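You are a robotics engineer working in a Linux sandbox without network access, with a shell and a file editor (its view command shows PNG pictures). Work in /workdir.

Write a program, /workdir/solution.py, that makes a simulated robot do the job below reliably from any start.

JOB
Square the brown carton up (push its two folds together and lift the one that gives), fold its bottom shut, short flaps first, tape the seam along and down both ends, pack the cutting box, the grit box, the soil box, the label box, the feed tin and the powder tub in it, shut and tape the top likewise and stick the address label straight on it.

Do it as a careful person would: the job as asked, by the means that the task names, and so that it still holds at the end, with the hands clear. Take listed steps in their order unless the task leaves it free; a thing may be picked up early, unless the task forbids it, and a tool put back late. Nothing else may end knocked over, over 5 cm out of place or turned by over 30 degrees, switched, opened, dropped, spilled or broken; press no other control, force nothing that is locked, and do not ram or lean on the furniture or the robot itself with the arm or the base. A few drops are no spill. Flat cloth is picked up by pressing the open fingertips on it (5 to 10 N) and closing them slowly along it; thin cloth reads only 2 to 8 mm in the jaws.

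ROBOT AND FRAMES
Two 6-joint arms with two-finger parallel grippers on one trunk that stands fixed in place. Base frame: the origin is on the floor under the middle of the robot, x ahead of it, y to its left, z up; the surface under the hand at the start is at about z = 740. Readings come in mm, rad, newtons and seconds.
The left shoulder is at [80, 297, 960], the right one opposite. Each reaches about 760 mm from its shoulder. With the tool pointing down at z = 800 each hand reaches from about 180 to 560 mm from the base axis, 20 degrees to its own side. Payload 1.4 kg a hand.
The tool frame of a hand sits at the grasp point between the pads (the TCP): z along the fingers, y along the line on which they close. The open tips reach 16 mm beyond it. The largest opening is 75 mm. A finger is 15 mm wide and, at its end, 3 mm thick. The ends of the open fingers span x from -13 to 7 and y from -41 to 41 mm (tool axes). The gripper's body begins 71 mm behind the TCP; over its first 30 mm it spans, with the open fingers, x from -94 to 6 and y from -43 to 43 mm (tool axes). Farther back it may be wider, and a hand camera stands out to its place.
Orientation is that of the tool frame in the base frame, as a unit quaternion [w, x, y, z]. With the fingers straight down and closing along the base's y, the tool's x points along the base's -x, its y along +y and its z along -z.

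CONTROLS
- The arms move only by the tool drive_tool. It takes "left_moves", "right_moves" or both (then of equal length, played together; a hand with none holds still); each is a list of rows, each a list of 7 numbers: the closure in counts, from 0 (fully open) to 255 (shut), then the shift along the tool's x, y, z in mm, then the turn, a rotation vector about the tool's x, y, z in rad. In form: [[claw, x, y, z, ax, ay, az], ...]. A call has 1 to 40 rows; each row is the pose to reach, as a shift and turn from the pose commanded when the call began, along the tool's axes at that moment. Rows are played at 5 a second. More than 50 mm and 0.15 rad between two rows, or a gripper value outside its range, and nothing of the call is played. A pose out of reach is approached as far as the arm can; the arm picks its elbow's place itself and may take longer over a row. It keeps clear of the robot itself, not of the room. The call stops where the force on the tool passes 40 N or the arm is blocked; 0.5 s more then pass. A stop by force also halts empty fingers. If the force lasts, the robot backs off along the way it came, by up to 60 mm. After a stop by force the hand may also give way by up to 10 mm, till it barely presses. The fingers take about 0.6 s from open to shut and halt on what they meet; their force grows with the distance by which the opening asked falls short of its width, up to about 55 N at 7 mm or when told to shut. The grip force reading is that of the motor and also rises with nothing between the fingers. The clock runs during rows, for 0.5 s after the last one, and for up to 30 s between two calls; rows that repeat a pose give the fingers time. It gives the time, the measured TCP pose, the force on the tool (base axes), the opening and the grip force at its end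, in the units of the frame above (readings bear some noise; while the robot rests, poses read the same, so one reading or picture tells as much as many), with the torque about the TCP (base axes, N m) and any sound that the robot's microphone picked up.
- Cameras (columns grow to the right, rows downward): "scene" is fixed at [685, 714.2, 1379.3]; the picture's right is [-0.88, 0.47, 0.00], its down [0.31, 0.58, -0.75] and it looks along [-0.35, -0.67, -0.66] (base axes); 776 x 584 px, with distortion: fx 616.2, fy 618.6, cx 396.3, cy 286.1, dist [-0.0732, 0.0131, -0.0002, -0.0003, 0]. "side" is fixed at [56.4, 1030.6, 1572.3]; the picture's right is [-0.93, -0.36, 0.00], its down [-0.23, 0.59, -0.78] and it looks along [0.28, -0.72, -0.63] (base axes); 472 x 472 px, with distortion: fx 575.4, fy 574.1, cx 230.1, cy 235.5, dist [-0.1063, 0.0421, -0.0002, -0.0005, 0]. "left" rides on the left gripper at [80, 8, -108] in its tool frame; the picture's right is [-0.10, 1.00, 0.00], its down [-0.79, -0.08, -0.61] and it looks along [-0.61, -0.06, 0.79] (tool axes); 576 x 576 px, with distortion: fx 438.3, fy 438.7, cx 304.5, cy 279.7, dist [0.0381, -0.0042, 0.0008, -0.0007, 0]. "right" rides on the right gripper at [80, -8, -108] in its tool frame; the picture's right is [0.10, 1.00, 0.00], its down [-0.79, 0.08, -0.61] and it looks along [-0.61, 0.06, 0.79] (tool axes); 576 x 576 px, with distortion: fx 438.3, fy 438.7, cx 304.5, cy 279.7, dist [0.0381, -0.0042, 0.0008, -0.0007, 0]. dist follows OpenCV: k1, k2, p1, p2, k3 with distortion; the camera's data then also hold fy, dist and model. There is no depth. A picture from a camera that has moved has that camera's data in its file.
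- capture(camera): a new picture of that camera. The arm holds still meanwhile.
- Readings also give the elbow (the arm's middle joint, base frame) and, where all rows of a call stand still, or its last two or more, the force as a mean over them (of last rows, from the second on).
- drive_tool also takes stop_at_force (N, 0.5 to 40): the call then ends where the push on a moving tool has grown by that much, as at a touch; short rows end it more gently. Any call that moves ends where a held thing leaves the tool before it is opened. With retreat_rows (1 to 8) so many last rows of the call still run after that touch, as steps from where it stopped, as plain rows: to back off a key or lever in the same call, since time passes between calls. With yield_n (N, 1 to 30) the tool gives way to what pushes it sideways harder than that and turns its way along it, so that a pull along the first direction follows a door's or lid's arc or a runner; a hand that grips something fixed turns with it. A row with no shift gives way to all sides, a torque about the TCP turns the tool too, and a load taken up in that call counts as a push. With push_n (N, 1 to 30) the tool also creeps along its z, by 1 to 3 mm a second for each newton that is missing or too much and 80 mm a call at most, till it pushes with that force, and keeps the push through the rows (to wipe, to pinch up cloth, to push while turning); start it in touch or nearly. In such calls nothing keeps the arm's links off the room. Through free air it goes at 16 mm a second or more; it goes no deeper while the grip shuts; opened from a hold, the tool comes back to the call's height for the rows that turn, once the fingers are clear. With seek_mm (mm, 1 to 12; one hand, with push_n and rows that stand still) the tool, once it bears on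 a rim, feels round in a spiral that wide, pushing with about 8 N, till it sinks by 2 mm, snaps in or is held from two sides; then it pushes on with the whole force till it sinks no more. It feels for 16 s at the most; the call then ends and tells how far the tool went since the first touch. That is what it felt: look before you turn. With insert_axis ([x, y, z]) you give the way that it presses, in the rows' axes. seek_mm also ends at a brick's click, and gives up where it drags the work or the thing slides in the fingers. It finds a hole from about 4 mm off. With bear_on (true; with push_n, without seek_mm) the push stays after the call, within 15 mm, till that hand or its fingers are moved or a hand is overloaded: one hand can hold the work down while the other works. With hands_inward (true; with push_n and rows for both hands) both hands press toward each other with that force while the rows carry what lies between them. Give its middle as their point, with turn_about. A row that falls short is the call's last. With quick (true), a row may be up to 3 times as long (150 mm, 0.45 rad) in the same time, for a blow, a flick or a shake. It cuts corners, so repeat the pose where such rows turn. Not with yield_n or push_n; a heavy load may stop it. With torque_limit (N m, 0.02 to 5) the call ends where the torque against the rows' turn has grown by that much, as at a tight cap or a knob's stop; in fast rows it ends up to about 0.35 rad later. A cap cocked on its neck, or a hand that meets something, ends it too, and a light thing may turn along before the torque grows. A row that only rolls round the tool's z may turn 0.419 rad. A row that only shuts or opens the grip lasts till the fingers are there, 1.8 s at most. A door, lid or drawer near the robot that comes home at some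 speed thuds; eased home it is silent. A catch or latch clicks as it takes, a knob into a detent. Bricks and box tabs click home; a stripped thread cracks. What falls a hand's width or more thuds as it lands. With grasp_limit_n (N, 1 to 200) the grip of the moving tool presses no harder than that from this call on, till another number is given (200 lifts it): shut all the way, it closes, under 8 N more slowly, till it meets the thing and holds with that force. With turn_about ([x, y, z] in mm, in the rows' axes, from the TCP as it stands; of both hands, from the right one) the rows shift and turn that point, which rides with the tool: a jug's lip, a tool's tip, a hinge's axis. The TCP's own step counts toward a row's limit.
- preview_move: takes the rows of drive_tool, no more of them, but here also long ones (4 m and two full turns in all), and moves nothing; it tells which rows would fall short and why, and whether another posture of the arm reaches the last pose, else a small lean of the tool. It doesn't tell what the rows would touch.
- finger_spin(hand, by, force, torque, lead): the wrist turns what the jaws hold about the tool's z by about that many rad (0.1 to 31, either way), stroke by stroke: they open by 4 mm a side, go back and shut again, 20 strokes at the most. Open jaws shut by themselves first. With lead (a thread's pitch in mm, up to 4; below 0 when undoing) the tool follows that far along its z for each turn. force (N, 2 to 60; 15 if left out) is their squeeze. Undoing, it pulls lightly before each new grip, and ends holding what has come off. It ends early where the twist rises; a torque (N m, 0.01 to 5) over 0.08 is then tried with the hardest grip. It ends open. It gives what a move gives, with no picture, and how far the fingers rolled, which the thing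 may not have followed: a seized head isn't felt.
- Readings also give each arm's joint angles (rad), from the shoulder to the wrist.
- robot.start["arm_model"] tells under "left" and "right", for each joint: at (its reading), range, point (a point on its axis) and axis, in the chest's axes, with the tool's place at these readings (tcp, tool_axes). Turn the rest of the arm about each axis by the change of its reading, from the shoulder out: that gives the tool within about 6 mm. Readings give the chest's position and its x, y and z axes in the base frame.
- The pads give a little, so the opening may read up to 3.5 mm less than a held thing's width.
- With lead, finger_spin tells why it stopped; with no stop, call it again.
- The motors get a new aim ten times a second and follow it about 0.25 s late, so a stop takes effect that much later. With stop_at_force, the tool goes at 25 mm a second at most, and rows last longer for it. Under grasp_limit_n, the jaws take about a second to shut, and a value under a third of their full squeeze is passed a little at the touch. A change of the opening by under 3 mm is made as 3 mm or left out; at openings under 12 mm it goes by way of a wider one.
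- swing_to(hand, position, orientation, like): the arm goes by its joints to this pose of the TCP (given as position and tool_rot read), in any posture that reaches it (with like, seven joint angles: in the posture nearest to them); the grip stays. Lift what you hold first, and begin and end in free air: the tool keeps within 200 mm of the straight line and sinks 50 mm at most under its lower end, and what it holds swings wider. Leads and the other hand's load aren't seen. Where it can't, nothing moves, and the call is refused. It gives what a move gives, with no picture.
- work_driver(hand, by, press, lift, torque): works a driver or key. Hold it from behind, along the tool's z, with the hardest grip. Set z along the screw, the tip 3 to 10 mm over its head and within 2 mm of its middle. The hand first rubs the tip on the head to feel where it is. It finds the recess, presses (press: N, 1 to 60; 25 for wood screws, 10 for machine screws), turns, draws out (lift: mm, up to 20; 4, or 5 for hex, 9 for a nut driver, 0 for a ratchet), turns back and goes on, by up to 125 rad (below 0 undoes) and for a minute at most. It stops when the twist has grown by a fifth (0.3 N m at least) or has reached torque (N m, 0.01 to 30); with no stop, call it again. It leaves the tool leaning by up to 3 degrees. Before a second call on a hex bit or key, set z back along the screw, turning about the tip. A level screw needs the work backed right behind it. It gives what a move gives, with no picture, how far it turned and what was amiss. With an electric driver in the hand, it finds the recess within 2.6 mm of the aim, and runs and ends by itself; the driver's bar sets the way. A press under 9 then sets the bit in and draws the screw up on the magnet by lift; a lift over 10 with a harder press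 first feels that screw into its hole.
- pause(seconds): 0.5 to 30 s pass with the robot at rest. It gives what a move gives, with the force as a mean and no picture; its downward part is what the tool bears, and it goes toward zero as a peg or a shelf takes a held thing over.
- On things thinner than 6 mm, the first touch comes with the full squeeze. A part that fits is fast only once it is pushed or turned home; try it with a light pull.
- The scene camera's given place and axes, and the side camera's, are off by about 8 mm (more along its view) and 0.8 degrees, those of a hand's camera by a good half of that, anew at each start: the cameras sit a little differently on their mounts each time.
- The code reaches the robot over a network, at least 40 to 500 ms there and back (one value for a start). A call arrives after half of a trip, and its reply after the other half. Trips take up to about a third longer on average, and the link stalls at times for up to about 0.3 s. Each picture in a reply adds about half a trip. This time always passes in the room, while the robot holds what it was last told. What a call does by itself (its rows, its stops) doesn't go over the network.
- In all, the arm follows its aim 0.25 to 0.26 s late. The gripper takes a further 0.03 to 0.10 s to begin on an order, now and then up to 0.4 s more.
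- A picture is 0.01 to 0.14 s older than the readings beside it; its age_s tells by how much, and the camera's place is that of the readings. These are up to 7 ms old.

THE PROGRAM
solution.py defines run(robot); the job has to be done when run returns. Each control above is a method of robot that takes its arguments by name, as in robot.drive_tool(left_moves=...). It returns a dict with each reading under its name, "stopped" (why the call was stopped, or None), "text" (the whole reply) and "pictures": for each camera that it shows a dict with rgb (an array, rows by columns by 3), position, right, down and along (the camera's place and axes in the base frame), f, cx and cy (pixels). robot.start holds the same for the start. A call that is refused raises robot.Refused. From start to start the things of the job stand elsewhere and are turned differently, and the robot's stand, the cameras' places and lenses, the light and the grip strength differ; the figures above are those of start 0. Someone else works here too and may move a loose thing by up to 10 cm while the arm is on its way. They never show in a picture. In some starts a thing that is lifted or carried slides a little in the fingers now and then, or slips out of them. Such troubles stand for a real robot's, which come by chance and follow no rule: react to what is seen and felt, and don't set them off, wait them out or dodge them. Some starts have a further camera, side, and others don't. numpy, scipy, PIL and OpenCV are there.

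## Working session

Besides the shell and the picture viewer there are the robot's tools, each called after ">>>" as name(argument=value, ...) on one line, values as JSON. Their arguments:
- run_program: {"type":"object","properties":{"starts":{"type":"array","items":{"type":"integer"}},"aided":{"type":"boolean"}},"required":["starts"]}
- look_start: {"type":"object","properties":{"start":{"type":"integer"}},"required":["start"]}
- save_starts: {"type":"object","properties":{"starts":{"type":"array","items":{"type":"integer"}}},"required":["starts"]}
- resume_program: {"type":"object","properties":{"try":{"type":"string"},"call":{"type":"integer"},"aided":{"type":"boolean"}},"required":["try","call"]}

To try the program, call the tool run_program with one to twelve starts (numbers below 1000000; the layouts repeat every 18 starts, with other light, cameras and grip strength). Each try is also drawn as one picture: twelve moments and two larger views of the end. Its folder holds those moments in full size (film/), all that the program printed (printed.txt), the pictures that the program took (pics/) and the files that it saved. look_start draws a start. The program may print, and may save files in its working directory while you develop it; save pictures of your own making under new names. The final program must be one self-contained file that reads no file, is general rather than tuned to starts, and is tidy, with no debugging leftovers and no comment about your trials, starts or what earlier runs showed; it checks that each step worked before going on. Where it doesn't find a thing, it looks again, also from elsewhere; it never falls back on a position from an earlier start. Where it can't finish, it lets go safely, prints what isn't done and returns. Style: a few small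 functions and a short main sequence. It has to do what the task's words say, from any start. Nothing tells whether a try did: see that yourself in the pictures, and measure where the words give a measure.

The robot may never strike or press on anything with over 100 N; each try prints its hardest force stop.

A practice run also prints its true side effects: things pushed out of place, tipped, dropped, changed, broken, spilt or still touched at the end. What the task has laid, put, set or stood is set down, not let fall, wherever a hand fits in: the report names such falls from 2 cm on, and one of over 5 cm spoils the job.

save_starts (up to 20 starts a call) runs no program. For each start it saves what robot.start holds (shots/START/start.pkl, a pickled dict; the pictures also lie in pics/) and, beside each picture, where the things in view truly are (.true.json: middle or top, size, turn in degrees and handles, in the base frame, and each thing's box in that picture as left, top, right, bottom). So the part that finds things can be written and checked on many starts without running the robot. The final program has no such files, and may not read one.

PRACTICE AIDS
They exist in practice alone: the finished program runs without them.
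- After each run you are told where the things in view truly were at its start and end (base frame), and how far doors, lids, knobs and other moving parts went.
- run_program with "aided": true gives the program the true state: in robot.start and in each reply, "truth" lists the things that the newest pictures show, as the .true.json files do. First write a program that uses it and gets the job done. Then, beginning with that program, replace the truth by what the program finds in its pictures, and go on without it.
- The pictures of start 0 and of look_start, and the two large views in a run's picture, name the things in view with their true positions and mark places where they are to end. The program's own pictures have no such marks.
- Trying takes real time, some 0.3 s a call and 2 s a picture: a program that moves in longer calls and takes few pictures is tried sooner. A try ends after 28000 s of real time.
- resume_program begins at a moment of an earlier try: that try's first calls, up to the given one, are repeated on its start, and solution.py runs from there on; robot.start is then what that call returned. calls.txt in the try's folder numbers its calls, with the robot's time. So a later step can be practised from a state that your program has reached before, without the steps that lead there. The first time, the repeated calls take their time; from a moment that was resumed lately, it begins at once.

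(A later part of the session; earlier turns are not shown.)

```bash
cd /workdir; ls; wc -l src/*.py; cat dev/exp.py; cat src/d_calib.py
```

```text
dev
pics
runs
shots
solution.py
src
start0
tab.py
   224 src/a_geo.py
   332 src/b_arm.py
    38 src/c_model.py
   215 src/d_calib.py
   303 src/e_see.py
   240 src/f_square.py
   212 src/g_turn.py
   126 src/h_shut.py
   255 src/i_tape.py
   270 src/j_pack.py
   129 src/k_label.py
    60 src/l_job.py
  2404 total
from lib import *
import lib
_s=lib.straighten_flaps; done=[]
def spoil(rig,scene):
    if scene.packed and not done and rig.tag[:2] in('00','03'):
        done.append(1); carton=scene.carton; ks=upper_flaps(carton)[1][::-1]; carton.flaps[ks[rig.tag[:2]=='00']]=-14
        plan=[(*p,0) for p in((-16,72,0),(0,72,2),(20,72,5),(45,71,6),(76,68,6))]
        stages = {arm: flap_stages(arm, carton, ks, k, plan, scene.room()) for arm, k in zip(rig.arms, ks)}; paths = {}
        for arm in rig.arms * 2: paths[arm] = fingertip_path(rig, arm, stages[arm], partner=paths.get(rig.other(arm)))
        close_in(rig, paths, stages); press_along(rig, paths, stages, range(1, len(plan)))
        rig.move(at_stage(paths, slice(-2, 0, -1)), dict.fromkeys(paths, 0 * Z), speed=90)
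        see_carton(rig,scene,[carton.folded({k:18 for k in ks})],flaps=20); out('spoilt'); bring(rig,scene,20)
    _s(rig,scene)
lib.straighten_flaps=spoil
def run(robot):
    play(robot)


# ---------------------------------------------------------------- cameras, and what they tell about the arms' errors

def nudge(x):
    return pose(x[..., :3], rot(x[..., 3:6]))


class Shot:
    """A picture, freed of distortion, with the place of its camera."""

    def __init__(self, rig, name, picture):
        self.name, self.error = name, rig.errors[name]
        self.K = A([[picture['f'], 0, picture['cx']], [0, picture.get('fy', picture['f']), picture['cy']], [0, 0, 1]])
        maps = cv2.initUndistortRectifyMap(self.K, A(picture.get('dist', [0] * 5), float), None, self.K, picture['rgb'].shape[1::-1], cv2.CV_32F)
        self.rgb = cv2.remap(picture['rgb'], *maps, cv2.INTER_CUBIC, borderMode=cv2.BORDER_REPLICATE)
        self.seat = pose(picture['position'], np.column_stack([picture[k] for k in ('right', 'down', 'along')]))
        if name in HANDS:
            arm = getattr(rig, name)
            self.q, self.seat, self.opening = arm.bent, inv(arm.read) @ self.seat, arm.opening
            arm.seat = self.seat
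        self.T = self.place(self.error)

    def place(self, error):
        if self.name not in HANDS:
            return self.seat @ nudge(error)
        return moved(links(self.name, self.q + error[..., :6])[-1], error[..., 6:9]) @ nudge(error[..., 9:]) @ self.seat

    def rays(self, pixels):
        return np.c_[pixels, np.ones(len(pixels))] @ inv(self.K).T

    def project(self, points):
        """Pixels of points; those behind the camera come out far beyond the picture."""
        M = (self.K @ inv(self.T)[:3]).astype(points.dtype)
        local = (points.reshape(-1, 3) @ M[:, :3].T + M[:, 3]).reshape(points.shape)
        return local[..., :2] / np.maximum(local[..., 2:], 1)

    def clear(self):
        """Where the picture is not covered by the camera's own hand."""
        mask = np.full(self.rgb.shape[:2], 255, np.uint8)
        if self.name in HANDS:
            mask[450:] = 0
            for side in (-1, 1):
                finger = A([(x, side * (self.opening / 2 + y), z) for z, back, thick in FINGER for x in (back, 6) for y in (0, thick)])
                cv2.fillConvexPoly(mask, cv2.convexHull(self.project(apply(self.T @ inv(self.seat), finger)).astype(np.int32)), 0)
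        return ndimage.minimum_filter(mask, 25)


def find_features(shots):
    sift = cv2.SIFT_create(1500, contrastThreshold=.02)
    for s in shots:
        points, looks = sift.detectAndCompute(cv2.cvtColor(s.rgb, cv2.COLOR_RGB2GRAY), s.clear())
        s.spots, s.looks = s.rays(A([p.pt for p in points]) - .25), np.sqrt(looks / looks.sum(1, keepdims=True))


def cross_rays(origins, ways, groups):
    """For each group of rays the point nearest to them all."""
    across = EYE - unit(ways)[:, :, None] * unit(ways)[:, None]
    left, right = np.zeros((groups.max() + 1, 3, 3)), np.zeros((groups.max() + 1, 3))
    np.add.at(left, groups, across)
    np.add.at(right, groups, times(across, origins))
    return times(inv(left + 1e-7 * EYE), right)


def look_alikes(s, t):
    gaps = np.sqrt(np.maximum(2 - 2 * s.looks @ t.looks.T, 0))
    best, two = gaps.argmin(1), np.partition(gaps, 1, axis=1)
    mine = np.flatnonzero((gaps.argmin(0)[best] == np.arange(len(best))) & (two[:, 0] < np.minimum(.8 * two[:, 1], .5)))
    return mine, best[mine]


def tracks(shots, matches, tolerance):
    """Features seen in three or more shots, as arrays of shot, feature and ray."""
    firsts, pairs = np.cumsum([0] + [len(s.spots) for s in shots]), []
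    for (i, j), (a, b) in matches.items():
        if len(a) < 8:
            continue
        s, t = shots[i], shots[j]
        ways = np.vstack([s.spots[a] @ ori(s.T).T, t.spots[b] @ ori(t.T).T])
        origins, groups = np.repeat([pos(s.T), pos(t.T)], len(a), 0), np.tile(np.arange(len(a)), 2)
        points = cross_rays(origins, ways, groups)
        good = (angle(points[groups] - origins, ways).reshape(2, -1).max(0) < tolerance)
        good &= (points[:, 2] > 600) & (points[:, 0] > 150) & (np.abs(points).max(1) < 1300)
        a, b = a[good], b[good]
        if tolerance > 1:
            agreed = cv2.findEssentialMat(s.spots[a, :2], t.spots[b, :2], EYE, cv2.RANSAC, .999, .002)[1] if len(a) > 14 else None
            if agreed is None or agreed.sum() < 15:
                continue
            a, b = a[agreed[:, 0] > 0], b[agreed[:, 0] > 0]
        pairs.append(np.c_[firsts[i] + a, firsts[j] + b])
    if not pairs:
        raise Failed('the cameras find nothing to go by')
    pairs = np.vstack(pairs)
    graph = sparse.coo_matrix((np.ones(len(pairs)), pairs.T), shape=(firsts[-1],) * 2)
    group, shot = sparse.csgraph.connected_components(graph, directed=False)[1], np.repeat(np.arange(len(shots)), np.diff(firsts))
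    sizes = np.bincount(group)
    good = ((sizes >= 3) & (np.bincount(np.unique(np.c_[group, shot], axis=0)[:, 0]) == sizes))[group]
    return shot[good], np.unique(group[good], return_inverse=True)[1], np.vstack([s.spots for s in shots])[good]


ARM_DOUBT = np.r_[np.radians([1.5, 1.5, 1.5, 3, 3, 3]), [7] * 3, [3.5] * 3, [.007] * 3]
DOUBT = np.r_[ARM_DOUBT, ARM_DOUBT, np.tile([10] * 3 + [.014] * 3, 2)]
SLOTS = {'left': slice(0, 15), 'right': slice(15, 30), 'scene': slice(30, 36), 'side': slice(36, 42)}


LEVELS = TABLE + A([0, 12, 24, 38, 40, 75])     # the table, the flat carton, the boxes' tops, the label
LEVEL_DOUBT = A([1.5, 3, 1.2, 1.2, 1.2, 1.5])


def levels_of(points):
    """For each feature the known level surface that it lies on, and how sure that is."""
    tilts = A(list(itertools.product(np.arange(-.036, .037, .004), np.arange(-.018, .019, .003), np.arange(-18, 19))))
    heights = np.c_[points[:, :2] - (450, 100), np.ones(len(points))]
    near = np.exp(-((np.arange(700, 860)[:, None] + .5 - LEVELS) / (LEVEL_DOUBT + .8)) ** 2 / 2) / (LEVEL_DOUBT + .8)
    crowd = spatial.KDTree(points).query_ball_point(points, 30, return_length=True)
    level, fits, weights = near.argmax(1), near.max(1), crowd ** -.5

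    def bins(tilt):
        return np.clip(points[:, 2] + heights @ tilt - 700, 0, 159).astype(int)
    best = bins(tilts[(A([fits[bins(t)] @ weights for t in tilts]) * np.exp(-norm(tilts / (.09, .04, 45)) ** 2)).argmax()])
    return LEVELS[level[best]], (fits[best] > .15) / LEVEL_DOUBT[level[best]] ** 2 * weights


def adjust(shots, errors, seen, scales, level=False):
    """Bundle adjustment of the arms' and cameras' errors, with some slack for each shot."""
    shot, spot, rays = seen
    count, places = len(shots), A([s.T for s in shots])
    points = cross_rays(pos(places)[shot], times(ori(places)[shot], rays), spot)
    stiff = np.r_[DOUBT, np.concatenate([np.repeat([.8, .002] if s.name in HANDS else [.05, 1e-4], 3) for s in shots])] ** -2.
    chain = np.hstack([np.zeros((6 * count, 42)), np.eye(6 * count)])
    heights, sure = levels_of(points) if level else (0, 0)
    for scale in scales:
        slack = []
        for i, s in enumerate(shots):
            due, near = s.place(s.error), s.place(s.error + 1e-4 * np.eye(len(s.error)))
            chain[6 * i:6 * i + 6, SLOTS[s.name]] = np.c_[pos(near) - pos(due), rotvec(ori(near) @ ori(due).T)].T / 1e-4
            slack += [pos(places[i]) - pos(due), rotvec(ori(places[i]) @ ori(due).T)]
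        back, arms = ori(places)[shot].swapaxes(1, 2), points[spot] - pos(places)[shot]
        local = times(back, arms)
        depth = np.maximum(local[:, 2:], 20)
        miss = 440 * (rays - local / depth)[:, :2]
        by_point = 440 / depth[..., None] * (back[:, :2] - (local / depth)[:, :2, None] * back[:, 2:])
        by_shot = np.concatenate([-by_point, by_point @ skew(arms)], 2)
        weight = (1 / (1 + (miss ** 2).sum(1) / scale ** 2) / max(.7, scale / 3) ** 2)[:, None, None]
        shot_side, point_side = by_shot.swapaxes(1, 2) * weight, by_point.swapaxes(1, 2) * weight
        U, u, V, v = np.zeros((count, 6, 6)), np.zeros((count, 6)), np.zeros((len(points), 3, 3)), np.zeros(points.shape)
        for total, index, part in ((U, shot, shot_side @ by_shot), (u, shot, times(shot_side, miss)),
                                   (V, spot, point_side @ by_point), (v, spot, times(point_side, miss))):
            np.add.at(total, index, part)
        V[:, 2, 2] += sure
        v[:, 2] += sure * (heights - points[:, 2])
        V, W = inv(V + 1e-4 * EYE), np.zeros((count, len(points), 6, 3))
        W[shot, spot] = shot_side @ by_point
        WV, W = (M.swapaxes(1, 2).reshape(6 * count, -1) for M in (W @ V, W))
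        step = np.linalg.solve(chain.T @ (sparse.block_diag(U).toarray() - WV @ W.T) @ chain + np.diag(stiff),
                               chain.T @ (u.ravel() - WV @ v.ravel()) - stiff * np.concatenate([errors, *slack]))
        errors += step[:42]
        shifts = (chain @ step).reshape(-1, 6)
        points += times(V, v - (W.T @ shifts.ravel()).reshape(-1, 3))
        places = pose(pos(places) + shifts[:, :3], rot(shifts[:, 3:]) @ ori(places))
    for s, T in zip(shots, places):
        s.T = T
    sound = norm(miss) < 1
    return points[(np.bincount(spot[sound], minlength=len(points)) >= 3) & (V[:, 2, 2] < 2)]


def calibrate(rig, shots):
    find_features(shots)
    matches = {(i, j): look_alikes(shots[i], shots[j]) for i, j in itertools.combinations(range(len(shots)), 2)}
    adjust(shots, rig.error, tracks(shots, matches, 5), (30, 15, 8, 4, 2, 1, 1))
    seen = tracks(shots, matches, .2)
    adjust(shots, rig.error, seen, (4, 2, 1, .7))
    return adjust(shots, rig.error, seen, (4, 2, 1, .7, .7), level=True)


SURVEY = {'left': ((6, 23, 97, 75, -13, -91), (22, 34, 98, 74, -58, -88), (24, -2, 149, 24, -59, -93),
                   (-17, -24, 123, 72, 18, -103), (-56, 16, 105, 31, 1, -69), (-39, 48, 53, 75, 20, 36),
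                   (-15, 16, 92, 70, -17, 80), (29, -18, 114, 69, -12, 79), (-23, -21, 156, -3, 28, 92),
                   (-41, 6, 137, 14, 57, 106), (-63, -3, 133, 56, 57, 101), (-52, 31, 103, 64, 53, 66)),
          'right': ((52, -22, 134, 38, -3, 85), (0, -9, 147, 3, 34, 82), (-29, 14, 134, 39, 68, 83),
                    (-22, 26, 86, 73, 1, 79), (33, 14, 118, 65, -50, -74), (64, 3, 134, 14, -46, -72),
                    (59, 15, 122, -5, -25, -106), (47, 43, 78, 65, -62, -56), (41, 28, 68, 66, 15, -91),
                    (49, 41, 44, 75, -16, -51), (21, 32, 88, 60, 47, 36), (43, 27, 78, 64, -20, 86))}


def rest_pose(arm):
    return links(arm.hand, np.radians([12 * arm.side, -35, 112, 70, 0, 0]))[-1]


def park(rig, arm, boxes):
    if norm(pos(arm.aim) - pos(rest_pose(arm))) > 1:
        rig.travel(arm, rest_pose(arm), boxes, speed=260)


def survey(rig):
    """Pictures of the table from all cameras, with the hands in many postures well above it."""
    unknown, shots = [box(pose((450, 0, 790)), (900, 1600, 140)), box(pose((780, 0, 900)), (400, 1600, 400))], []
    park(rig, rig.left, unknown)
    for arm in (rig.right, rig.left):
        for q in np.radians(SURVEY[arm.hand]):
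            rig.travel(arm, links(arm.hand, q)[-1], unknown, speed=260, rest=1)
            shots.append(rig.shoot(arm.hand))
        park(rig, arm, unknown)
    return shots + [rig.shoot(name) for name in rig.fixed]


def look(rig, arm, target, distance, boxes, bearing):
    """A picture of the target from a hand's camera, taken as nearly as may be along the bearing."""
    ways = A(list(itertools.product(range(-120, 121, 15), range(35, 86, 10), range(0, 360, 15))), float)
    ways = ways[np.abs(ways[:, 0] - bearing) <= 75]
    R = turn(Z, ways[:, 0]) @ turn(Y, ways[:, 1]) @ axes(X, -Y) @ turn(Z, ways[:, 2])
    poses = pose(target - distance * R[:, :, 2], R @ turn(X, -14.)) @ inv(arm.seat)
    cost = 3 * rig.strain(arm, poses, boxes, point=3 * BEYOND) + norm((ways[:, :2] - (bearing, 55)) / (25, 15)) ** 2
    rig.travel(arm, poses[(cost + apart(ori(poses), ori(arm.aim)) / 90).argmin()], boxes, speed=260, rest=1)
    return rig.shoot(arm.hand)
```

```bash
cd /workdir; cat dev/recal.py; cat src/i_tape.py
```

```text
from lib import *
import json,lib
def rebuild(run,tag,extra=()):
    rig,scene,i=load(None,tag+'_0_*'); old=rig.error.copy(); rig.error[:]=0; seats={a.hand:a.seat for a in rig.arms}; shots=[]
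    fs=sorted(glob.glob(f'/workdir/runs/{run}/pics/*.json'),key=lambda f:int(os.path.basename(f).split('_')[0])); fs=[f for f in fs if '.true' not in f and not os.path.basename(f).startswith('000')]
    n=24+len(rig.fixed); hands=[f for f in fs[n:] if f[:-5].endswith(('left','right'))]
    for f in fs[:n]+[hands[k] for k in extra]:
        name=os.path.basename(f)[:-5].split('_')[1]; p=json.load(open(f)); p['rgb']=cv2.imread(f[:-4]+'png')[...,::-1].copy()
        if name in HANDS:
            R=np.column_stack([p[k] for k in ('right','down','along')]); u,_,v=np.linalg.svd(R); R=u@v; p['right'],p['down'],p['along']=R.T
            a=getattr(rig,name); a.read=pose(p['position'],R)@inv(seats[name]); a.opening=75; a.force=0*Z; a.weight=0
        shots.append(Shot(rig,name,p))
    return rig,shots,old
def report(rig,shots):
    for a in rig.arms: print('   ',f'{a.hand} q {ints(np.degrees(a.error[:6])*10)} foot {ints(a.error[6:9])} seat {ints(a.error[9:12])} {ints(a.error[12:]*1000)}')
    print('    slack',' '.join(f'{s.name[0]}{norm(pos(s.T)-pos(s.place(s.error))):.0f}/{17.45*apart(ori(s.T),ori(s.place(s.error))):.0f}' for s in shots))


# ---------------------------------------------------------------- the tape gun
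# Its frame lies in its middle: x from the handle toward the roller, y toward the roll and the blade, z along the roller.

ROLLER, ROLLER_AT, HANDLE = 12., A([141.5, -50.5, 0]), 23.
GUN_WEIGHT, GUN_BALANCE = 4.7, A([26.5, -2.5, 0])
GUN_BALLS = A([(141.5, -50.5, z, 13) for z in (-17, 17)] + [(39.5 + 28 * cos(a), 7.5 + 28 * sin(a), 0, 33) for a in range(0, 360, 60)]
              + [(106.5, -38.5, 0, 28)] + [(x, -17.5, 0, 18) for x in (-88, -114, -140)])
TAPING_GRIP = pose((-45.5, -17.5, -2), turn(Y, -10) @ axes(-Z, X))
SHIFTING_WAYS = A(list(itertools.product(range(-48, 33, 8), (0, 180))), float)
SHIFTING_GRIPS = pose((-63.5, -17.5, -2), turn(Y, SHIFTING_WAYS[:, 0]) @ DOWN @ turn(Z, SHIFTING_WAYS[:, 1]))


def sight_gun(rig, T, spread):
    """The gun's frame as the hand's camera sees its roll, given how far it may have slid and turned in the jaws from T."""
    arm, shot = rig.right, rig.shoot('right')

    def slid(n):
        return pose(n[..., :3], turn(Y, n[..., 3])) @ T
    numbers, quality = fit([shot], lambda n: roll_outlines(arm.T @ slid(n), 24), np.zeros(4), spread, (1, 1, 1.5, 2.5), (5, 3, 2, 1.3, 1))
    note('gun', numbers, 100 * quality)  # DEV
    if quality < .2:
        raise Failed('the tape gun does not sit in the hand as it should')
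    return slid(numbers)


def take_gun(rig, scene, grip):
    """Tells whether the right hand has got the gun."""
    arm = rig.right
    if not grasp(rig, scene, arm, GUN, grip, HANDLE, 200):
        return False
    if grip is TAPING_GRIP:
        arm.sighted = sight_gun(rig, inv(arm.hold), (5, 5, 5, 0))
    arm.load = list(np.c_[apply(inv(grip), GUN_BALLS[:, :3]), GUN_BALLS[:, 3]])
    arm.weight, arm.centre = GUN_WEIGHT, apply(inv(grip), GUN_BALANCE)
    scene.home = scene.things[GUN].T if scene.home is None else scene.home
    rig.move({arm: moved(arm.aim, 25 * Z)}, speed=60)
    return True


def check_gun(rig):
    """Allows for a gun that has slid in the jaws since it was last sighted."""
    arm, before = rig.right, rig.right.sighted
    arm.sighted = sight_gun(rig, before, (10, 0, 0, 20))
    arm.hold = arm.hold @ before @ inv(arm.sighted)
    arm.point = apply(inv(arm.hold), ROLLER_AT)


def leave_gun(rig, scene, place):
    arm, at = rig.right, place @ rig.right.hold
    arm.point = np.zeros(3)
    rig.travel(arm, moved(at, 25 * Z), scene.boxes(GUN), speed=130)
    rig.move({arm: moved(at, 3 * Z)}, speed=60)
    arm.weight, arm.load = 0, []
    rig.move({arm: moved(at, -Z)}, speed=30, rest=2)
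    let_go(rig, arm, 60)
    rig.move({arm: moved(at, -60 * at[:3, 2])})
    scene.things[GUN].T = place


def handy_place(rig, scene, zone):
    """A place outside the zone where the gun lies so that the hand can take it for taping."""
    gun, room = scene.things[GUN], scene.room(GUN)
    places = flat_pose(A(list(itertools.product(range(300, 561, 20), range(-580, -379, 20), range(10, 81, 5))), float), gun.T[2, 3])
    free = (clearance(apply(places[:, None], GUN_BALLS[:, :3]), room + zone, table=False) - GUN_BALLS[:, 3]).min(1)
    cost = (np.maximum(0, 20 - free) / 6) ** 2 + norm(pos(places) - pos(gun.T)) / 60 + apart(ori(places), ori(gun.T)) / 50
    cost += (np.maximum(0, 45 - scene.on_table(apply(places, pos(TAPING_GRIP)))) / 8) ** 2
    for grip in (TAPING_GRIP, SHIFTING_GRIPS[8]):
        cost += rig.strain(rig.right, places @ grip, room, width=60, partner=False, point=np.zeros(3))
    note('cost', 'handy', cost.min())  # DEV
    return places[cost.argmin()]


def plan_gun_shift(rig, scene, place):
    """A grip on the gun and a place as far toward the given one as that grip gets it."""
    now, room, parts = scene.things[GUN].T, scene.boxes(GUN), A([1, .75, .5, .3])
    frames, costs = between(now, place, np.r_[0, parts]), []
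    for T in frames:
        poses = moved(T @ SHIFTING_GRIPS, A([0, 55])[:, None, None] * Z)
        free = (clearance(apply(T, GUN_BALLS[:, :3]), room, table=False) - GUN_BALLS[:, 3]).min()
        costs.append(reach_costs(rig, rig.right, poses, room + [box(T @ pose((40, 7, 0)), (100, 100, 44))], 60).max(0) + 30 * (free < 0))
    costs = np.maximum(costs[0], costs[1:]) + 20 * (1 - parts[:, None]) + np.abs(SHIFTING_WAYS) @ (1 / 24, 1 / 90)
    i, k = np.unravel_index(costs.argmin(), costs.shape)
    note('cost', 'gun', costs.min(), (100 * parts[i], *SHIFTING_WAYS[k]))  # DEV
    return SHIFTING_GRIPS[k], frames[i + 1]


def shift_gun(rig, scene, place, within=20):
    for _ in range(7):
        now = scene.things[GUN].T
        if norm(pos(now) - pos(place)) < within and apart(ori(now), ori(place)) < within / 2:
            return
        grip, goal = plan_gun_shift(rig, scene, place)
        if take_gun(rig, scene, grip):
            leave_gun(rig, scene, goal)
            see_thing(rig, scene, GUN)
    raise Failed('the tape gun does not come to its place')


def draw_gun(rig, scene):
    """Takes the gun for taping, after laying it ready again if it has been moved."""
    for _ in range(4):
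        shift_gun(rig, scene, scene.handy, 28)
        if take_gun(rig, scene, TAPING_GRIP):
            return
    raise Failed('the tape gun cannot be taken')


END = LENGTH / 2 + CARD + ROLLER


def roller_path(rig, carton, *plan):
    """Hand poses for rows of the roller's place along the seam, its height over the top and the gun's slope."""
    way, (run, rise, slope) = seam_of(carton), A(plan, float).T[..., None]
    places = pos(carton.T) + run * way + (TOP + ROLLER + rise) * Z
    return pose(places, axes(np.cross(Z, way), -cos(slope) * way - sin(slope) * Z)) @ pose(-ROLLER_AT) @ rig.right.hold


def roll(rig, carton, *plan, along=0, down=0):
    """Takes the roller along a plan with a push along the seam or down, which the left hand braces."""
    left, right, way = *rig.arms, seam_of(carton)
    brace = left.force[2] * (Z + along / 27 * way)
    for T in roller_path(rig, carton, *plan):
        if rig.move({right: T, left: left.aim}, {right: along * way - down * Z, left: brace}, speed=45) not in (None, SHORT, CROWDED):
            raise Failed('the tape gun is held up')


def start_tape(rig, carton):
    """Presses the tape's end on the right wall and draws it up over the edge; gives the carton where the wall was felt."""
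    way = seam_of(carton)
    for push in (5, 6.5, 8):
        roll(rig, carton, (-END - 20, -57, 84))
        rig.settle(rig.right, within=2, tries=2)
        rig.heard.clear()
        roll(rig, carton, (-END - 2, -57, 84))
        roll(rig, carton, (-END, -57, 84), along=push)
        gap = rig.right.ahead @ way
        note('wall', gap)  # DEV
        if abs(gap) > 22:
            raise Failed('the carton is not where it was seen')
        felt = carton.but(T=moved(carton.T, .7 * gap * way))
        roll(rig, felt, (-END, -30, 84), along=push)
        if 'rip' in rig.heard:
            roll(rig, felt, (-END, -14, 84), along=push)
            roll(rig, felt, (-END - 3, -6, 82), (-END - 1, 7, 80), (-END + 25, 5, 78))
            return felt
        note('no rip')  # DEV
        roll(rig, carton, (-END - 12, -30, 84))
    raise Failed('the tape does not catch')


def hand_over(rig, carton, room, slope):
    """Moves the left hand from the seam to the far flap, out of the gun's way."""
    left, way, boxes = rig.left, seam_of(carton), room + carton.panels()
    passing = roller_path(rig, carton, (30, 0, slope + 10), (80, 0, slope), (END, 4, slope), (END + 12, -57, slope))
    stages = [(pos(carton.T) + TOP * Z + 45 * way + 52 * np.cross(way, Z), -15 * Z, boxes, pointing(-Z, 35))] * 5
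    aside = fingertip_path(rig, left, stages, 1000, [rig.right.aim, *passing])[0]
    rig.move({left: [left.aim, moved(left.aim, 20 * Z)]}, {left: 0 * Z})
    left.width = 0
    rig.travel(left, moved(aside, 20 * Z), boxes)
    rig.move({left: [aside, aside]}, {left: [0 * Z, HOLDING]}, speed=60)


def lay_strip(rig, carton, room):
    """Rolls tape up the right end, along the seam and down the left end. Tells whether it went in one piece."""
    left, right = rig.arms

    def easiest_of(*rows, partner):
        costs = rig.strain(right, roller_path(rig, carton, *rows), room, -6 * Z, partner=partner) + np.arange(len(rows)) / 2
        note('cost', 'roll', costs.min(), rows[costs.argmin()])  # DEV
        return rows[costs.argmin()]
    carton = start_tape(rig, carton)
    slope = easiest_of(*[(END, -57, s) for s in (36, 42, 48)], partner=False)[2]
    roll(rig, carton, (-END + 25, 0, 78), easiest_of((-40, 0, 65), (-40, 0, 72), (-45, 0, 78), (-60, 0, 78), (-75, 0, 78), partner=left.aim), down=6)
    hand_over(rig, carton, room, slope)
    roll(rig, carton, (30, 0, slope + 10), (80, 0, slope), (END - 18, 0, slope), down=6)
    roll(rig, carton, (END - 16, 4, slope), (END + 6, 5, slope), (END + 6, -26, slope))
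    roll(rig, carton, (END, -26, slope), (END, -64, slope), along=-5)
    note('wall', right.ahead @ seam_of(carton), right.ahead[2], ' '.join(rig.heard))  # DEV
    whole = 'snap' not in rig.heard
    roll(rig, carton, (END + 14, -64, slope))
    rig.move({left: [left.aim, moved(left.aim, 30 * Z + 60 * np.cross(seam_of(carton), Z))]}, {left: 0 * Z})
    roll(rig, carton, (END + 25, -40, 60), (END + 25, 60, 65))
    return whole and 'snap' in rig.heard


def tape_seam(rig, scene, carton):
    """Tapes the seam while the left hand, which bears on it, holds the carton; lays another strip if one breaks."""
    left, right = rig.arms
    hold, width, room = left.aim, left.width, scene.room(GUN)
    for _ in range(3):
        rig.travel(right, roller_path(rig, carton, (-END - 20, -57, 84))[0], room + carton.panels(), rest=1)
        check_gun(rig)
        if not left.force.any():
            left.width = width
            rig.travel(left, moved(hold, 25 * Z), room + carton.panels())
            rig.move({left: [hold, hold]}, {left: [0 * Z, HOLDING]}, speed=60)
        whole = lay_strip(rig, carton, room)
        park(rig, left, scene.boxes(GUN))
        if whole:
            return
        note('strip broke')  # DEV
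    raise Failed('the tape keeps breaking')


def taped(shots, carton):
    """Whether tape lies on both sides of the seam, all along it and down both ends, wherever the pictures show these."""
    way = seam_of(carton)
    spots = [(run * way + TOP * Z, Z) for run in range(-105, 106, 42)] + [(side * (END - ROLLER) * way + (TOP - 25) * Z, side * way) for side in (-1, 1)]
    best = np.full((len(spots), 2), np.nan)
    for shot in shots:
        tape = np.where(shades(shot)[3], np.nan, colour_map(shot, 'tape'))
        for i, (spot, out) in enumerate(spots):
            points = pos(carton.T) + spot + np.outer((-8, 8), np.cross(way, Z))
            if angle(pos(shot.T) - points[0], out) < 75:
                best[i] = np.fmax(best[i], ndimage.map_coordinates(tape, shot.project(points).T[::-1], order=1, cval=np.nan))
    note('tape', np.nan_to_num(best, nan=.5), carton, shots)  # DEV
    return not (best < .4).any()


def fold_in(rig, scene):
    """Folds the short flaps of the upper end, after bending back long ones that lean into their way."""
    true_up(rig, scene)
    bring(rig, scene, 20)
    straighten_flaps(rig, scene)
    see_carton(rig, scene, [fold_short_flaps(rig, scene.carton, scene.room(), 122 if scene.packed else 150)], flaps=20)


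def tape_is_seen(rig, scene):
    """Whether the pictures just taken, and more from other sides, show the seam taped."""
    carton = scene.carton
    right_end = pos(carton.T) - LENGTH / 2 * seam_of(carton)
    shots = scene.shots + [look(rig, rig.right, right_end, 300, scene.boxes(), 120)]
    with contextlib.suppress(Failed):
        return seek(rig, scene, 'tape', pos(carton.T), lambda shots: taped(shots, carton), shots)


def seal(rig, scene):
    """Folds the long flaps of the upper end and tapes them."""
    longs = upper_flaps(scene.carton)[1]
    if scene.carton.flaps[longs].min() > 80 and tape_is_seen(rig, scene):
        return
    bring(rig, scene, 30)
    bridged = bool(scene.packed) and scene.carton.flaps[longs].max() < 25
    shut = fold_long_flaps(rig, scene.carton, scene.room(), bridged, 65 if scene.packed else 15)
    carton = see_carton(rig, scene, [shut] + [shut.folded({k: 10}) for k in longs], [rig.right], shift=40)
    if carton.flaps[longs].min() < 80:
        raise Failed('a long flap is not down')
    scene.carton = sprung = carton.folded(dict.fromkeys(longs, 48))
    draw_gun(rig, scene)
    tape_seam(rig, scene, carton)
    leave_gun(rig, scene, scene.things[GUN].T)
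    if see_carton(rig, scene, [carton, sprung]).flaps[longs].min() < 80 or not tape_is_seen(rig, scene):
        raise Failed('the seam is not taped')
```

```bash
cd /workdir; cat src/e_see.py
```

```text
# ---------------------------------------------------------------- finding things by the outlines of their colours

# Hue, and the range of saturation over which a pixel comes to count as this colour.
TINTS = {'card': (-55, .06, .3), 'tape': (-54, .42, .56), 'gun': (-146, .1, .4), 'soil box': (-46, .25, .65), 'feed tin': (-79, .2, .7),
         'powder tub': (19, .1, .4), 'label box': (139, .1, .35), 'cutting box': (-124, .1, .45)}


@functools.lru_cache(32)
def shades(shot):
    """Each pixel's hue, saturation and brightness, freed of the camera's colour cast, and whether it is hidden."""
    logs = np.log(cv2.GaussianBlur(shot.rgb, (0, 0), .7).astype(np.float32) + 8)
    tint = logs[..., ::2] - logs[..., 1:2]
    for radius in (.3, .2):
        some = tint[::4, ::4].reshape(-1, 2)
        tint -= np.median(some[norm(some) <= max(radius, np.percentile(norm(some), 5))], axis=0)
    return (*np.float16([heading(tint), norm(tint), logs.mean(2) - 5]), shot.clear() == 0)


@functools.lru_cache(56)
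def colour_map(shot, colour):
    """How much each pixel is of a colour, from 0 to 1; for white and grey, its brightness."""
    hue, chroma, light = np.float32(shades(shot)[:3])
    if colour in TINTS:
        middle, low, high = TINTS[colour]
        return np.clip((chroma - low) / (high - low), 0, 1) * np.clip(2 - np.abs(hue - middle) / 11, 0, 1)
    return (light - chroma) / .6 if colour == 'white' else np.where(chroma < .25, light / .6, np.nan)


def outline(colour, T, size, count=3):
    """Points round a rectangle or, for one size, a disc in the xy plane of T, and their outward directions."""
    if len(size) == 1:
        outs = times(turn(Z, np.arange(0, 360, 90 / count)), X)
        points = outs * size[0] / 2
    else:
        outs = np.repeat([X, Y, -X, -Y], count, 0)
        points = (outs + np.tile(np.linspace(-.8, .8, count), 4)[:, None] * np.cross(Z, outs)) * (*size, 0) / 2
    back = ori(T).swapaxes(-1, -2)
    return colour, points @ back + pos(T)[..., None, :], outs @ back


def contrast(shots, outlines, gap):
    """For each of a batch of models the sum of the colour steps across its outlines, and how many were in view."""
    total = seen = 0
    for colour, points, outs, *only in outlines:
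        pairs = np.stack([points - gap * outs, points + gap * outs]).astype(np.float32)
        for shot in only or shots:
            sharp = colour_map(shot, colour)
            soft = cv2.GaussianBlur(sharp, (0, 0), np.clip(.35 * gap * shot.K[0, 0] / norm(points[0, 0] - pos(shot.T)), .5, 8))
            soft[shades(shot)[3]] = np.nan
            pixels = shot.project(pairs).reshape(2 * len(points), -1, 2)
            inner, outer = cv2.remap(soft, pixels, None, cv2.INTER_LINEAR, borderValue=np.nan).reshape(pairs.shape[:-1])
            total, seen = total + np.nansum(np.clip(inner - outer, -1, 1), 1), seen + np.isfinite(inner - outer).sum(1)
    return total, seen


def fit(shots, model, guess, spread, step, gaps=(12, 7, 4, 2.5, 1.6), doubt=np.inf):
    """The numbers within `spread` of a guess for which a model's outlines fit best, and the mean colour step there.

    `step` is the change of each number that moves the outlines by about 1 mm.
    """
    random, guess, spread, step = np.random.default_rng(0), A(guess, float), A(spread, float), A(step, float)
    count = int(np.clip(np.prod(1 + 1.6 * spread / (gaps[0] * step)), 300, 15000))
    tries = np.vstack([guess, guess + spread * random.uniform(-1, 1, (count, len(guess)))])
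    for gap in np.repeat(gaps, 2):
        total, seen = np.hstack([contrast(shots, model(some), gap) for some in np.array_split(tries, len(tries) // 3000 + 1)])
        score = total - ((tries - guess) / doubt) ** 2 @ np.ones(len(guess))
        order, leaders = np.argsort(-score), []
        while len(order) and len(leaders) < gap:
            kin = norm((tries[order] - tries[order[0]]) / step) < 2.5 * gap
            leaders.append(tries[order[kin][:4]].mean(0))
            order = order[~kin]
        best = score.argmax()
        tries = np.repeat(leaders, 400 // len(leaders), 0)
        tries = np.vstack([leaders, tries + .45 * gap * step * (spread > 0) * random.normal(size=tries.shape)])
    return tries[0], total[best] / (seen[best] + 10)


def flat_pose(numbers, height):
    """Level frames from rows of x, y and heading."""
    return pose(numbers[..., :3] * (1, 1, 0) + height * Z, turn(Z, numbers[..., 2]))


GUN, FEEDER = 'tape gun', 'label feeder'
SIZES = {'powder tub': (43, 43, 40), 'label box': (90, 34, 24), 'feed tin': (51, 51, 38), 'soil box': (90, 54, 40),
         'cutting box': (105, 44, 40), 'grit box': (85, 52, 38), GUN: (307, 125, 58), FEEDER: (142, 120, 75)}
LABEL, LABEL_AT = A([114., 76]), pose((-14, 0, 37.5))


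def thing(name, T):
    return Record(name=name, shifts=0, **vars(box(T, SIZES[name])))


def roll_outlines(T, count=3):
    face = T @ pose((37.5, 7.5, 22))
    return [outline('gun', face, (73,), count), outline('card', face, (106,), count)]


def thing_outlines(name, T):
    length, width, height = SIZES[name]
    top = moved(T, height / 2 * Z)
    if name == FEEDER:
        return [outline('white', T @ LABEL_AT, LABEL, 4)]
    if name == GUN:
        return roll_outlines(T) + [outline('gun', T @ pose((-88.5, -17.5, up)), (126, 22), 5) for up in (-13, 13)]
    if length == width:
        return [outline(name, moved(top, -down * Z), (length,)) for down in (0, 10)]
    if name not in TINTS:
        return [outline('grey', top, (length - 8, .78 * width))]
    return [outline('white', top, (length - 8, .78 * width))] + [outline(name, moved(top, -down * Z), (length, width)) for down in (0, height)]


def fit_thing(shots, name, guess, spread, strict=1.):
    """The thing as it is seen on the table, given how far its x, y and heading may be from a guess; None if it is not seen."""
    length, width, height = SIZES[name]
    numbers, quality = fit(shots, lambda n: thing_outlines(name, flat_pose(n, TABLE + height / 2)),
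                           guess, A(spread) * (1, 1, length > width), (1, 1, 140 / length))
    note('thing', name, numbers, quality, shots)  # DEV
    return thing(name, flat_pose(numbers, TABLE + height / 2)) if quality / strict > {GUN: .1, FEEDER: .2}.get(name, .16) else None


def refit(shots, item, shift=115, strict=1.):
    guess = (*pos(item.T)[:2], heading(item.T[:3, 0]))
    return fit_thing(shots, item.name, guess, (shift, shift, {GUN: 180, FEEDER: 45}.get(item.name, 90)), strict)


def carton_edges(carton):
    """Points on the edges of the carton's panels, and their outward directions."""
    parts = [outline('card', b.T @ pose(R=axes(X, Y)), 2 * b.half[1:], 4)[1:] for b in carton.panels()]
    return [np.concatenate(part, -2) for part in zip(*parts)]


def border(shot, carton):
    """Which of the carton's edge points lie on its border in a picture, and the directions straight across the border there."""
    points, outs = carton_edges(carton)
    normals, covered = np.repeat([b.T[:3, 0] for b in carton.panels()], 16, 0), np.zeros(shot.rgb.shape[:2], np.uint8)
    across = unit(np.cross(np.cross(normals, outs), points - pos(shot.T)))
    across *= np.sign((across * outs).sum(1, keepdims=True))
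    for b in carton.panels():
        corners = shot.project(apply(b.T, A(list(itertools.product((-1, 1), repeat=3))) * b.half))
        cv2.fillConvexPoly(covered, cv2.convexHull(np.int32(corners.clip(-5000, 5000))), 1)
    free = ndimage.map_coordinates(covered, shot.project(points + 5 * across).T[::-1], order=0) == 0
    return free, across[free], np.abs((across * normals).sum(1, keepdims=True))[free] * across[free] * CARD / 2


def resting(carton):
    """The carton raised or lowered on to the table."""
    lowest = np.min([b.T[..., 2, 3] - np.abs(b.T[..., 2, :3]) @ b.half for b in carton.panels()], axis=0)
    return carton.but(T=moved(carton.T, (TABLE - lowest)[..., None] * Z))


def fit_carton(shots, cartons, shift=110, swing=30, corner=5, flaps=0, tilt=0):
    """The carton as it is seen, given the states it may be in and how far its place, heading, corner and flaps may differ; or None.

    With a tilt, one of its long sides may be up on something; it is still given as level.
    """
    def attempt(carton):
        def varied(n):
            T = pose(n[..., :3] * (1, 1, 0), turn(Z, n[..., 2]) @ ori(carton.T) @ turn(X, n[..., 3]))
            return resting(Carton(T, np.maximum(2, n[..., 4]), n[..., 5:]))

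        def model(n):
            points = carton_edges(varied(n))[0]
            return [('card', points[:, free] + skin, across, shot) for shot, (free, across, skin) in zip(shots, borders)]
        upper = (np.arange(8) < 4) == (carton.T[2, 2] > 0)
        numbers, shape = np.r_[pos(carton.T)[:2], 0, 0, carton.corner, carton.flaps], np.r_[tilt, corner * (carton.corner > 2), flaps * upper]
        for spread, gaps in ((np.r_[shift, shift, swing, tilt, 0 * shape[1:]], (18, 10)), (np.r_[5 + corner, 5 + corner, 4, shape], (9, 6)),
                             (np.r_[4, 4, 2, shape / 3], (5, 3.5)), (np.r_[2, 2, 1, shape / 6], (3, 2))):
            borders = [border(shot, varied(numbers)) for shot in shots]
            numbers = fit(shots, model, numbers, spread, np.r_[1, 1, .45, .5, .5, [.8] * 8], gaps, np.r_[[np.inf] * 4, shape[1:] + 1])[0]
        total, seen = contrast(shots, model(numbers[None]), 4)
        return varied(numbers * (np.arange(13) != 3)), total[0] / (seen[0] + 10)
    found, quality = max(map(attempt, cartons), key=lambda result: result[1])
    note('carton', found, cartons[0], quality, shots)  # DEV
    return found if quality > .42 else None


def find_board(points):
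    """The sloping board, from the features that lie above the other things."""
    high = points[(points[:, 2] > TABLE + 50) & (points[:, 0] > 450)]
    back = high[:, 0] - (high[:, 2] - 873) * np.tan(np.radians(28))
    on = np.abs(back - np.median(back)) < 20
    if on.sum() < 10:
        raise Failed('the board is not seen')
    slope, at = np.polyfit(high[on, 1], back[on], 1)
    low, top = high[on, 1].min(), high[on, 1].max()
    face = pose((at + slope * (low + top) / 2, (low + top) / 2, 873), turn(Z, -np.degrees(slope)) @ turn(Y, 28.))
    return box(face @ pose(30 * X), (60, max(430, 840 - (top - low)), 304))


class Scene:
    """Where the things are, as last seen."""

    def __init__(self, board):
        self.fixtures, self.things, self.packed, self.carton = [board], {}, [], None
        self.shots = []         # the newest pictures
        self.spot = None        # where the carton is to stand
        self.home = None        # where the tape gun belongs
        self.handy = None       # where it lies ready for taping

    def room(self, *but):
        return self.fixtures + [item for name, item in self.things.items() if name not in but]

    def boxes(self, *but):
        return self.room(*but) + (self.carton.panels() if self.carton else [])

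    def on_table(self, points):
        """How far points lie inside the part of the table that the things' first places show to be there."""
        return np.minimum(points[..., 0] - self.near, self.left - points[..., 1])


def seek(rig, scene, what, target, finder, shots=(), arms=None, distance=480):
    """Looks at a place, and again from elsewhere, until the finder sees its thing in the pictures."""
    found, shots = shots and finder(shots), list(shots)
    scene.shots = shots
    for bearing in (45, -10, 80):
        if found:
            return found
        for arm in rig.arms if arms is None else arms:
            shots.append(look(rig, arm, target, distance, scene.boxes(), -bearing * arm.side))
        shots += [rig.shoot(name) for name in rig.fixed]
        found = finder(shots)
    if not found:
        raise Failed(f'the {what} is not seen')
    return found


def see_thing(rig, scene, name):
    item = scene.things[name]
    arm, other = rig.arms if item.T[1, 3] > -60 and not rig.left.force.any() else rig.arms[::-1]
    if not other.force.any():
        park(rig, other, scene.boxes())

    def finder(shots):
        return refit(shots, item) or len(shots) > 3 and refit(shots, item, 240, 1.4)
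    item.T = seek(rig, scene, name, pos(item.T), finder, arms=[arm], distance=360).T
    return item


def see_carton(rig, scene, expected=None, arms=None, **doubts):
    """Finds the carton anew; the first of the expected states is the likely one."""
    expected = expected or [scene.carton]
    scene.carton = expected[0]

    def finder(shots):
        for more in ({}, {'shift': 230, 'swing': 60}, {'shift': 110, 'tilt': 22}):
            found = fit_carton(shots, expected, **{**doubts, **more})
            if found:
                return found
    scene.carton = seek(rig, scene, 'carton', pos(scene.carton.T), finder, arms=arms)
    return scene.carton


def align_camera(shot, scene):
    """Corrects a fixed camera's place by the outlines of the things, where features have left it off."""
    free, across, skin = border(shot, scene.carton)
    outlines = [('card', carton_edges(scene.carton)[0][free] + skin, across)]
    outlines += [part for name, item in scene.things.items() for part in thing_outlines(name, item.T)]

    def model(n):
        back = shot.T @ inv(nudge(n)) @ inv(shot.T)
        return [(colour, apply(back[:, None], points), outs) for colour, points, outs in outlines]
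    step = np.r_[3, 3, 4, A([1, 1, 3]) / 1200]
    change, quality = fit([shot], model, np.zeros(6), (0, 0, 0, .035, .035, .02), step, (12, 7))
    change, quality = fit([shot], model, change, 3 * step, step, (5, 3.5, 2.5, 2), 4 * step)
    note('align', shot.name, change[:3], 1000 * change[3:], 100 * quality)  # DEV
    if quality > .15:
        shot.error += change
        shot.T = shot.place(shot.error)


def refine_board(shots, board):
    """The board as its outline is seen."""
    face = board.T @ pose(-30 * X) @ pose(R=axes(X, Y))

    def varied(n):
        return pose(pos(face) + n[..., :3] * (1, 1, 0), turn(Z, n[..., 2]) @ ori(face))
    numbers, quality = fit(shots, lambda n: [outline('white', varied(n), (420, 297), 8)], np.zeros(3), (20, 130, 6), (1, 1, .3), (14, 8, 5, 3))
    note('board', numbers, 100 * quality)  # DEV
    return box(varied(numbers) @ pose(R=axes(X, Y).T) @ pose(30 * X), (60, 436, 304)) if quality > .12 else board


def find_things(rig):
    """Calibrates the arms and cameras and finds everything on the table."""
    shots = survey(rig)
    scene = Scene(find_board(calibrate(rig, shots)))
    for arm in rig.arms:
        arm.aim = arm.T
    regions = {GUN: ((470, -420, 5), (170, 170, 35)), FEEDER: ((690, -260, 0), (180, 200, 40))}
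    for name in SIZES:
        guess, spread = regions.get(name, ((480, 200, 0), (320, 300, 90)))
        scene.things[name] = seek(rig, scene, name, A([*guess[:2], TABLE]), lambda s: fit_thing(s, name, guess, spread), shots)
    flat = lying(A([430, 90, TABLE + CARD]), -Y, 2.)
    scene.carton = seek(rig, scene, 'carton', pos(flat.T), lambda s: fit_carton(s, [flat], 190, 35), shots)
    for shot in shots:
        if shot.name in rig.fixed:
            align_camera(shot, scene)
    wall = min(scene.things[GUN].T[1, 3] - 265, -650)       # the table ends at a wall, no nearer than this
    scene.fixtures = [refine_board(shots, *scene.fixtures), box(pose((400, wall - 200, 1100)), (1600, 400, 1200))]
    points = np.vstack([apply(item.T, rim(item.half)) for item in scene.things.values()])
    scene.near, scene.left = min(points[:, 0].min(), scene.carton.T[0, 3] - 120), points[:, 1].max()
    return scene
```

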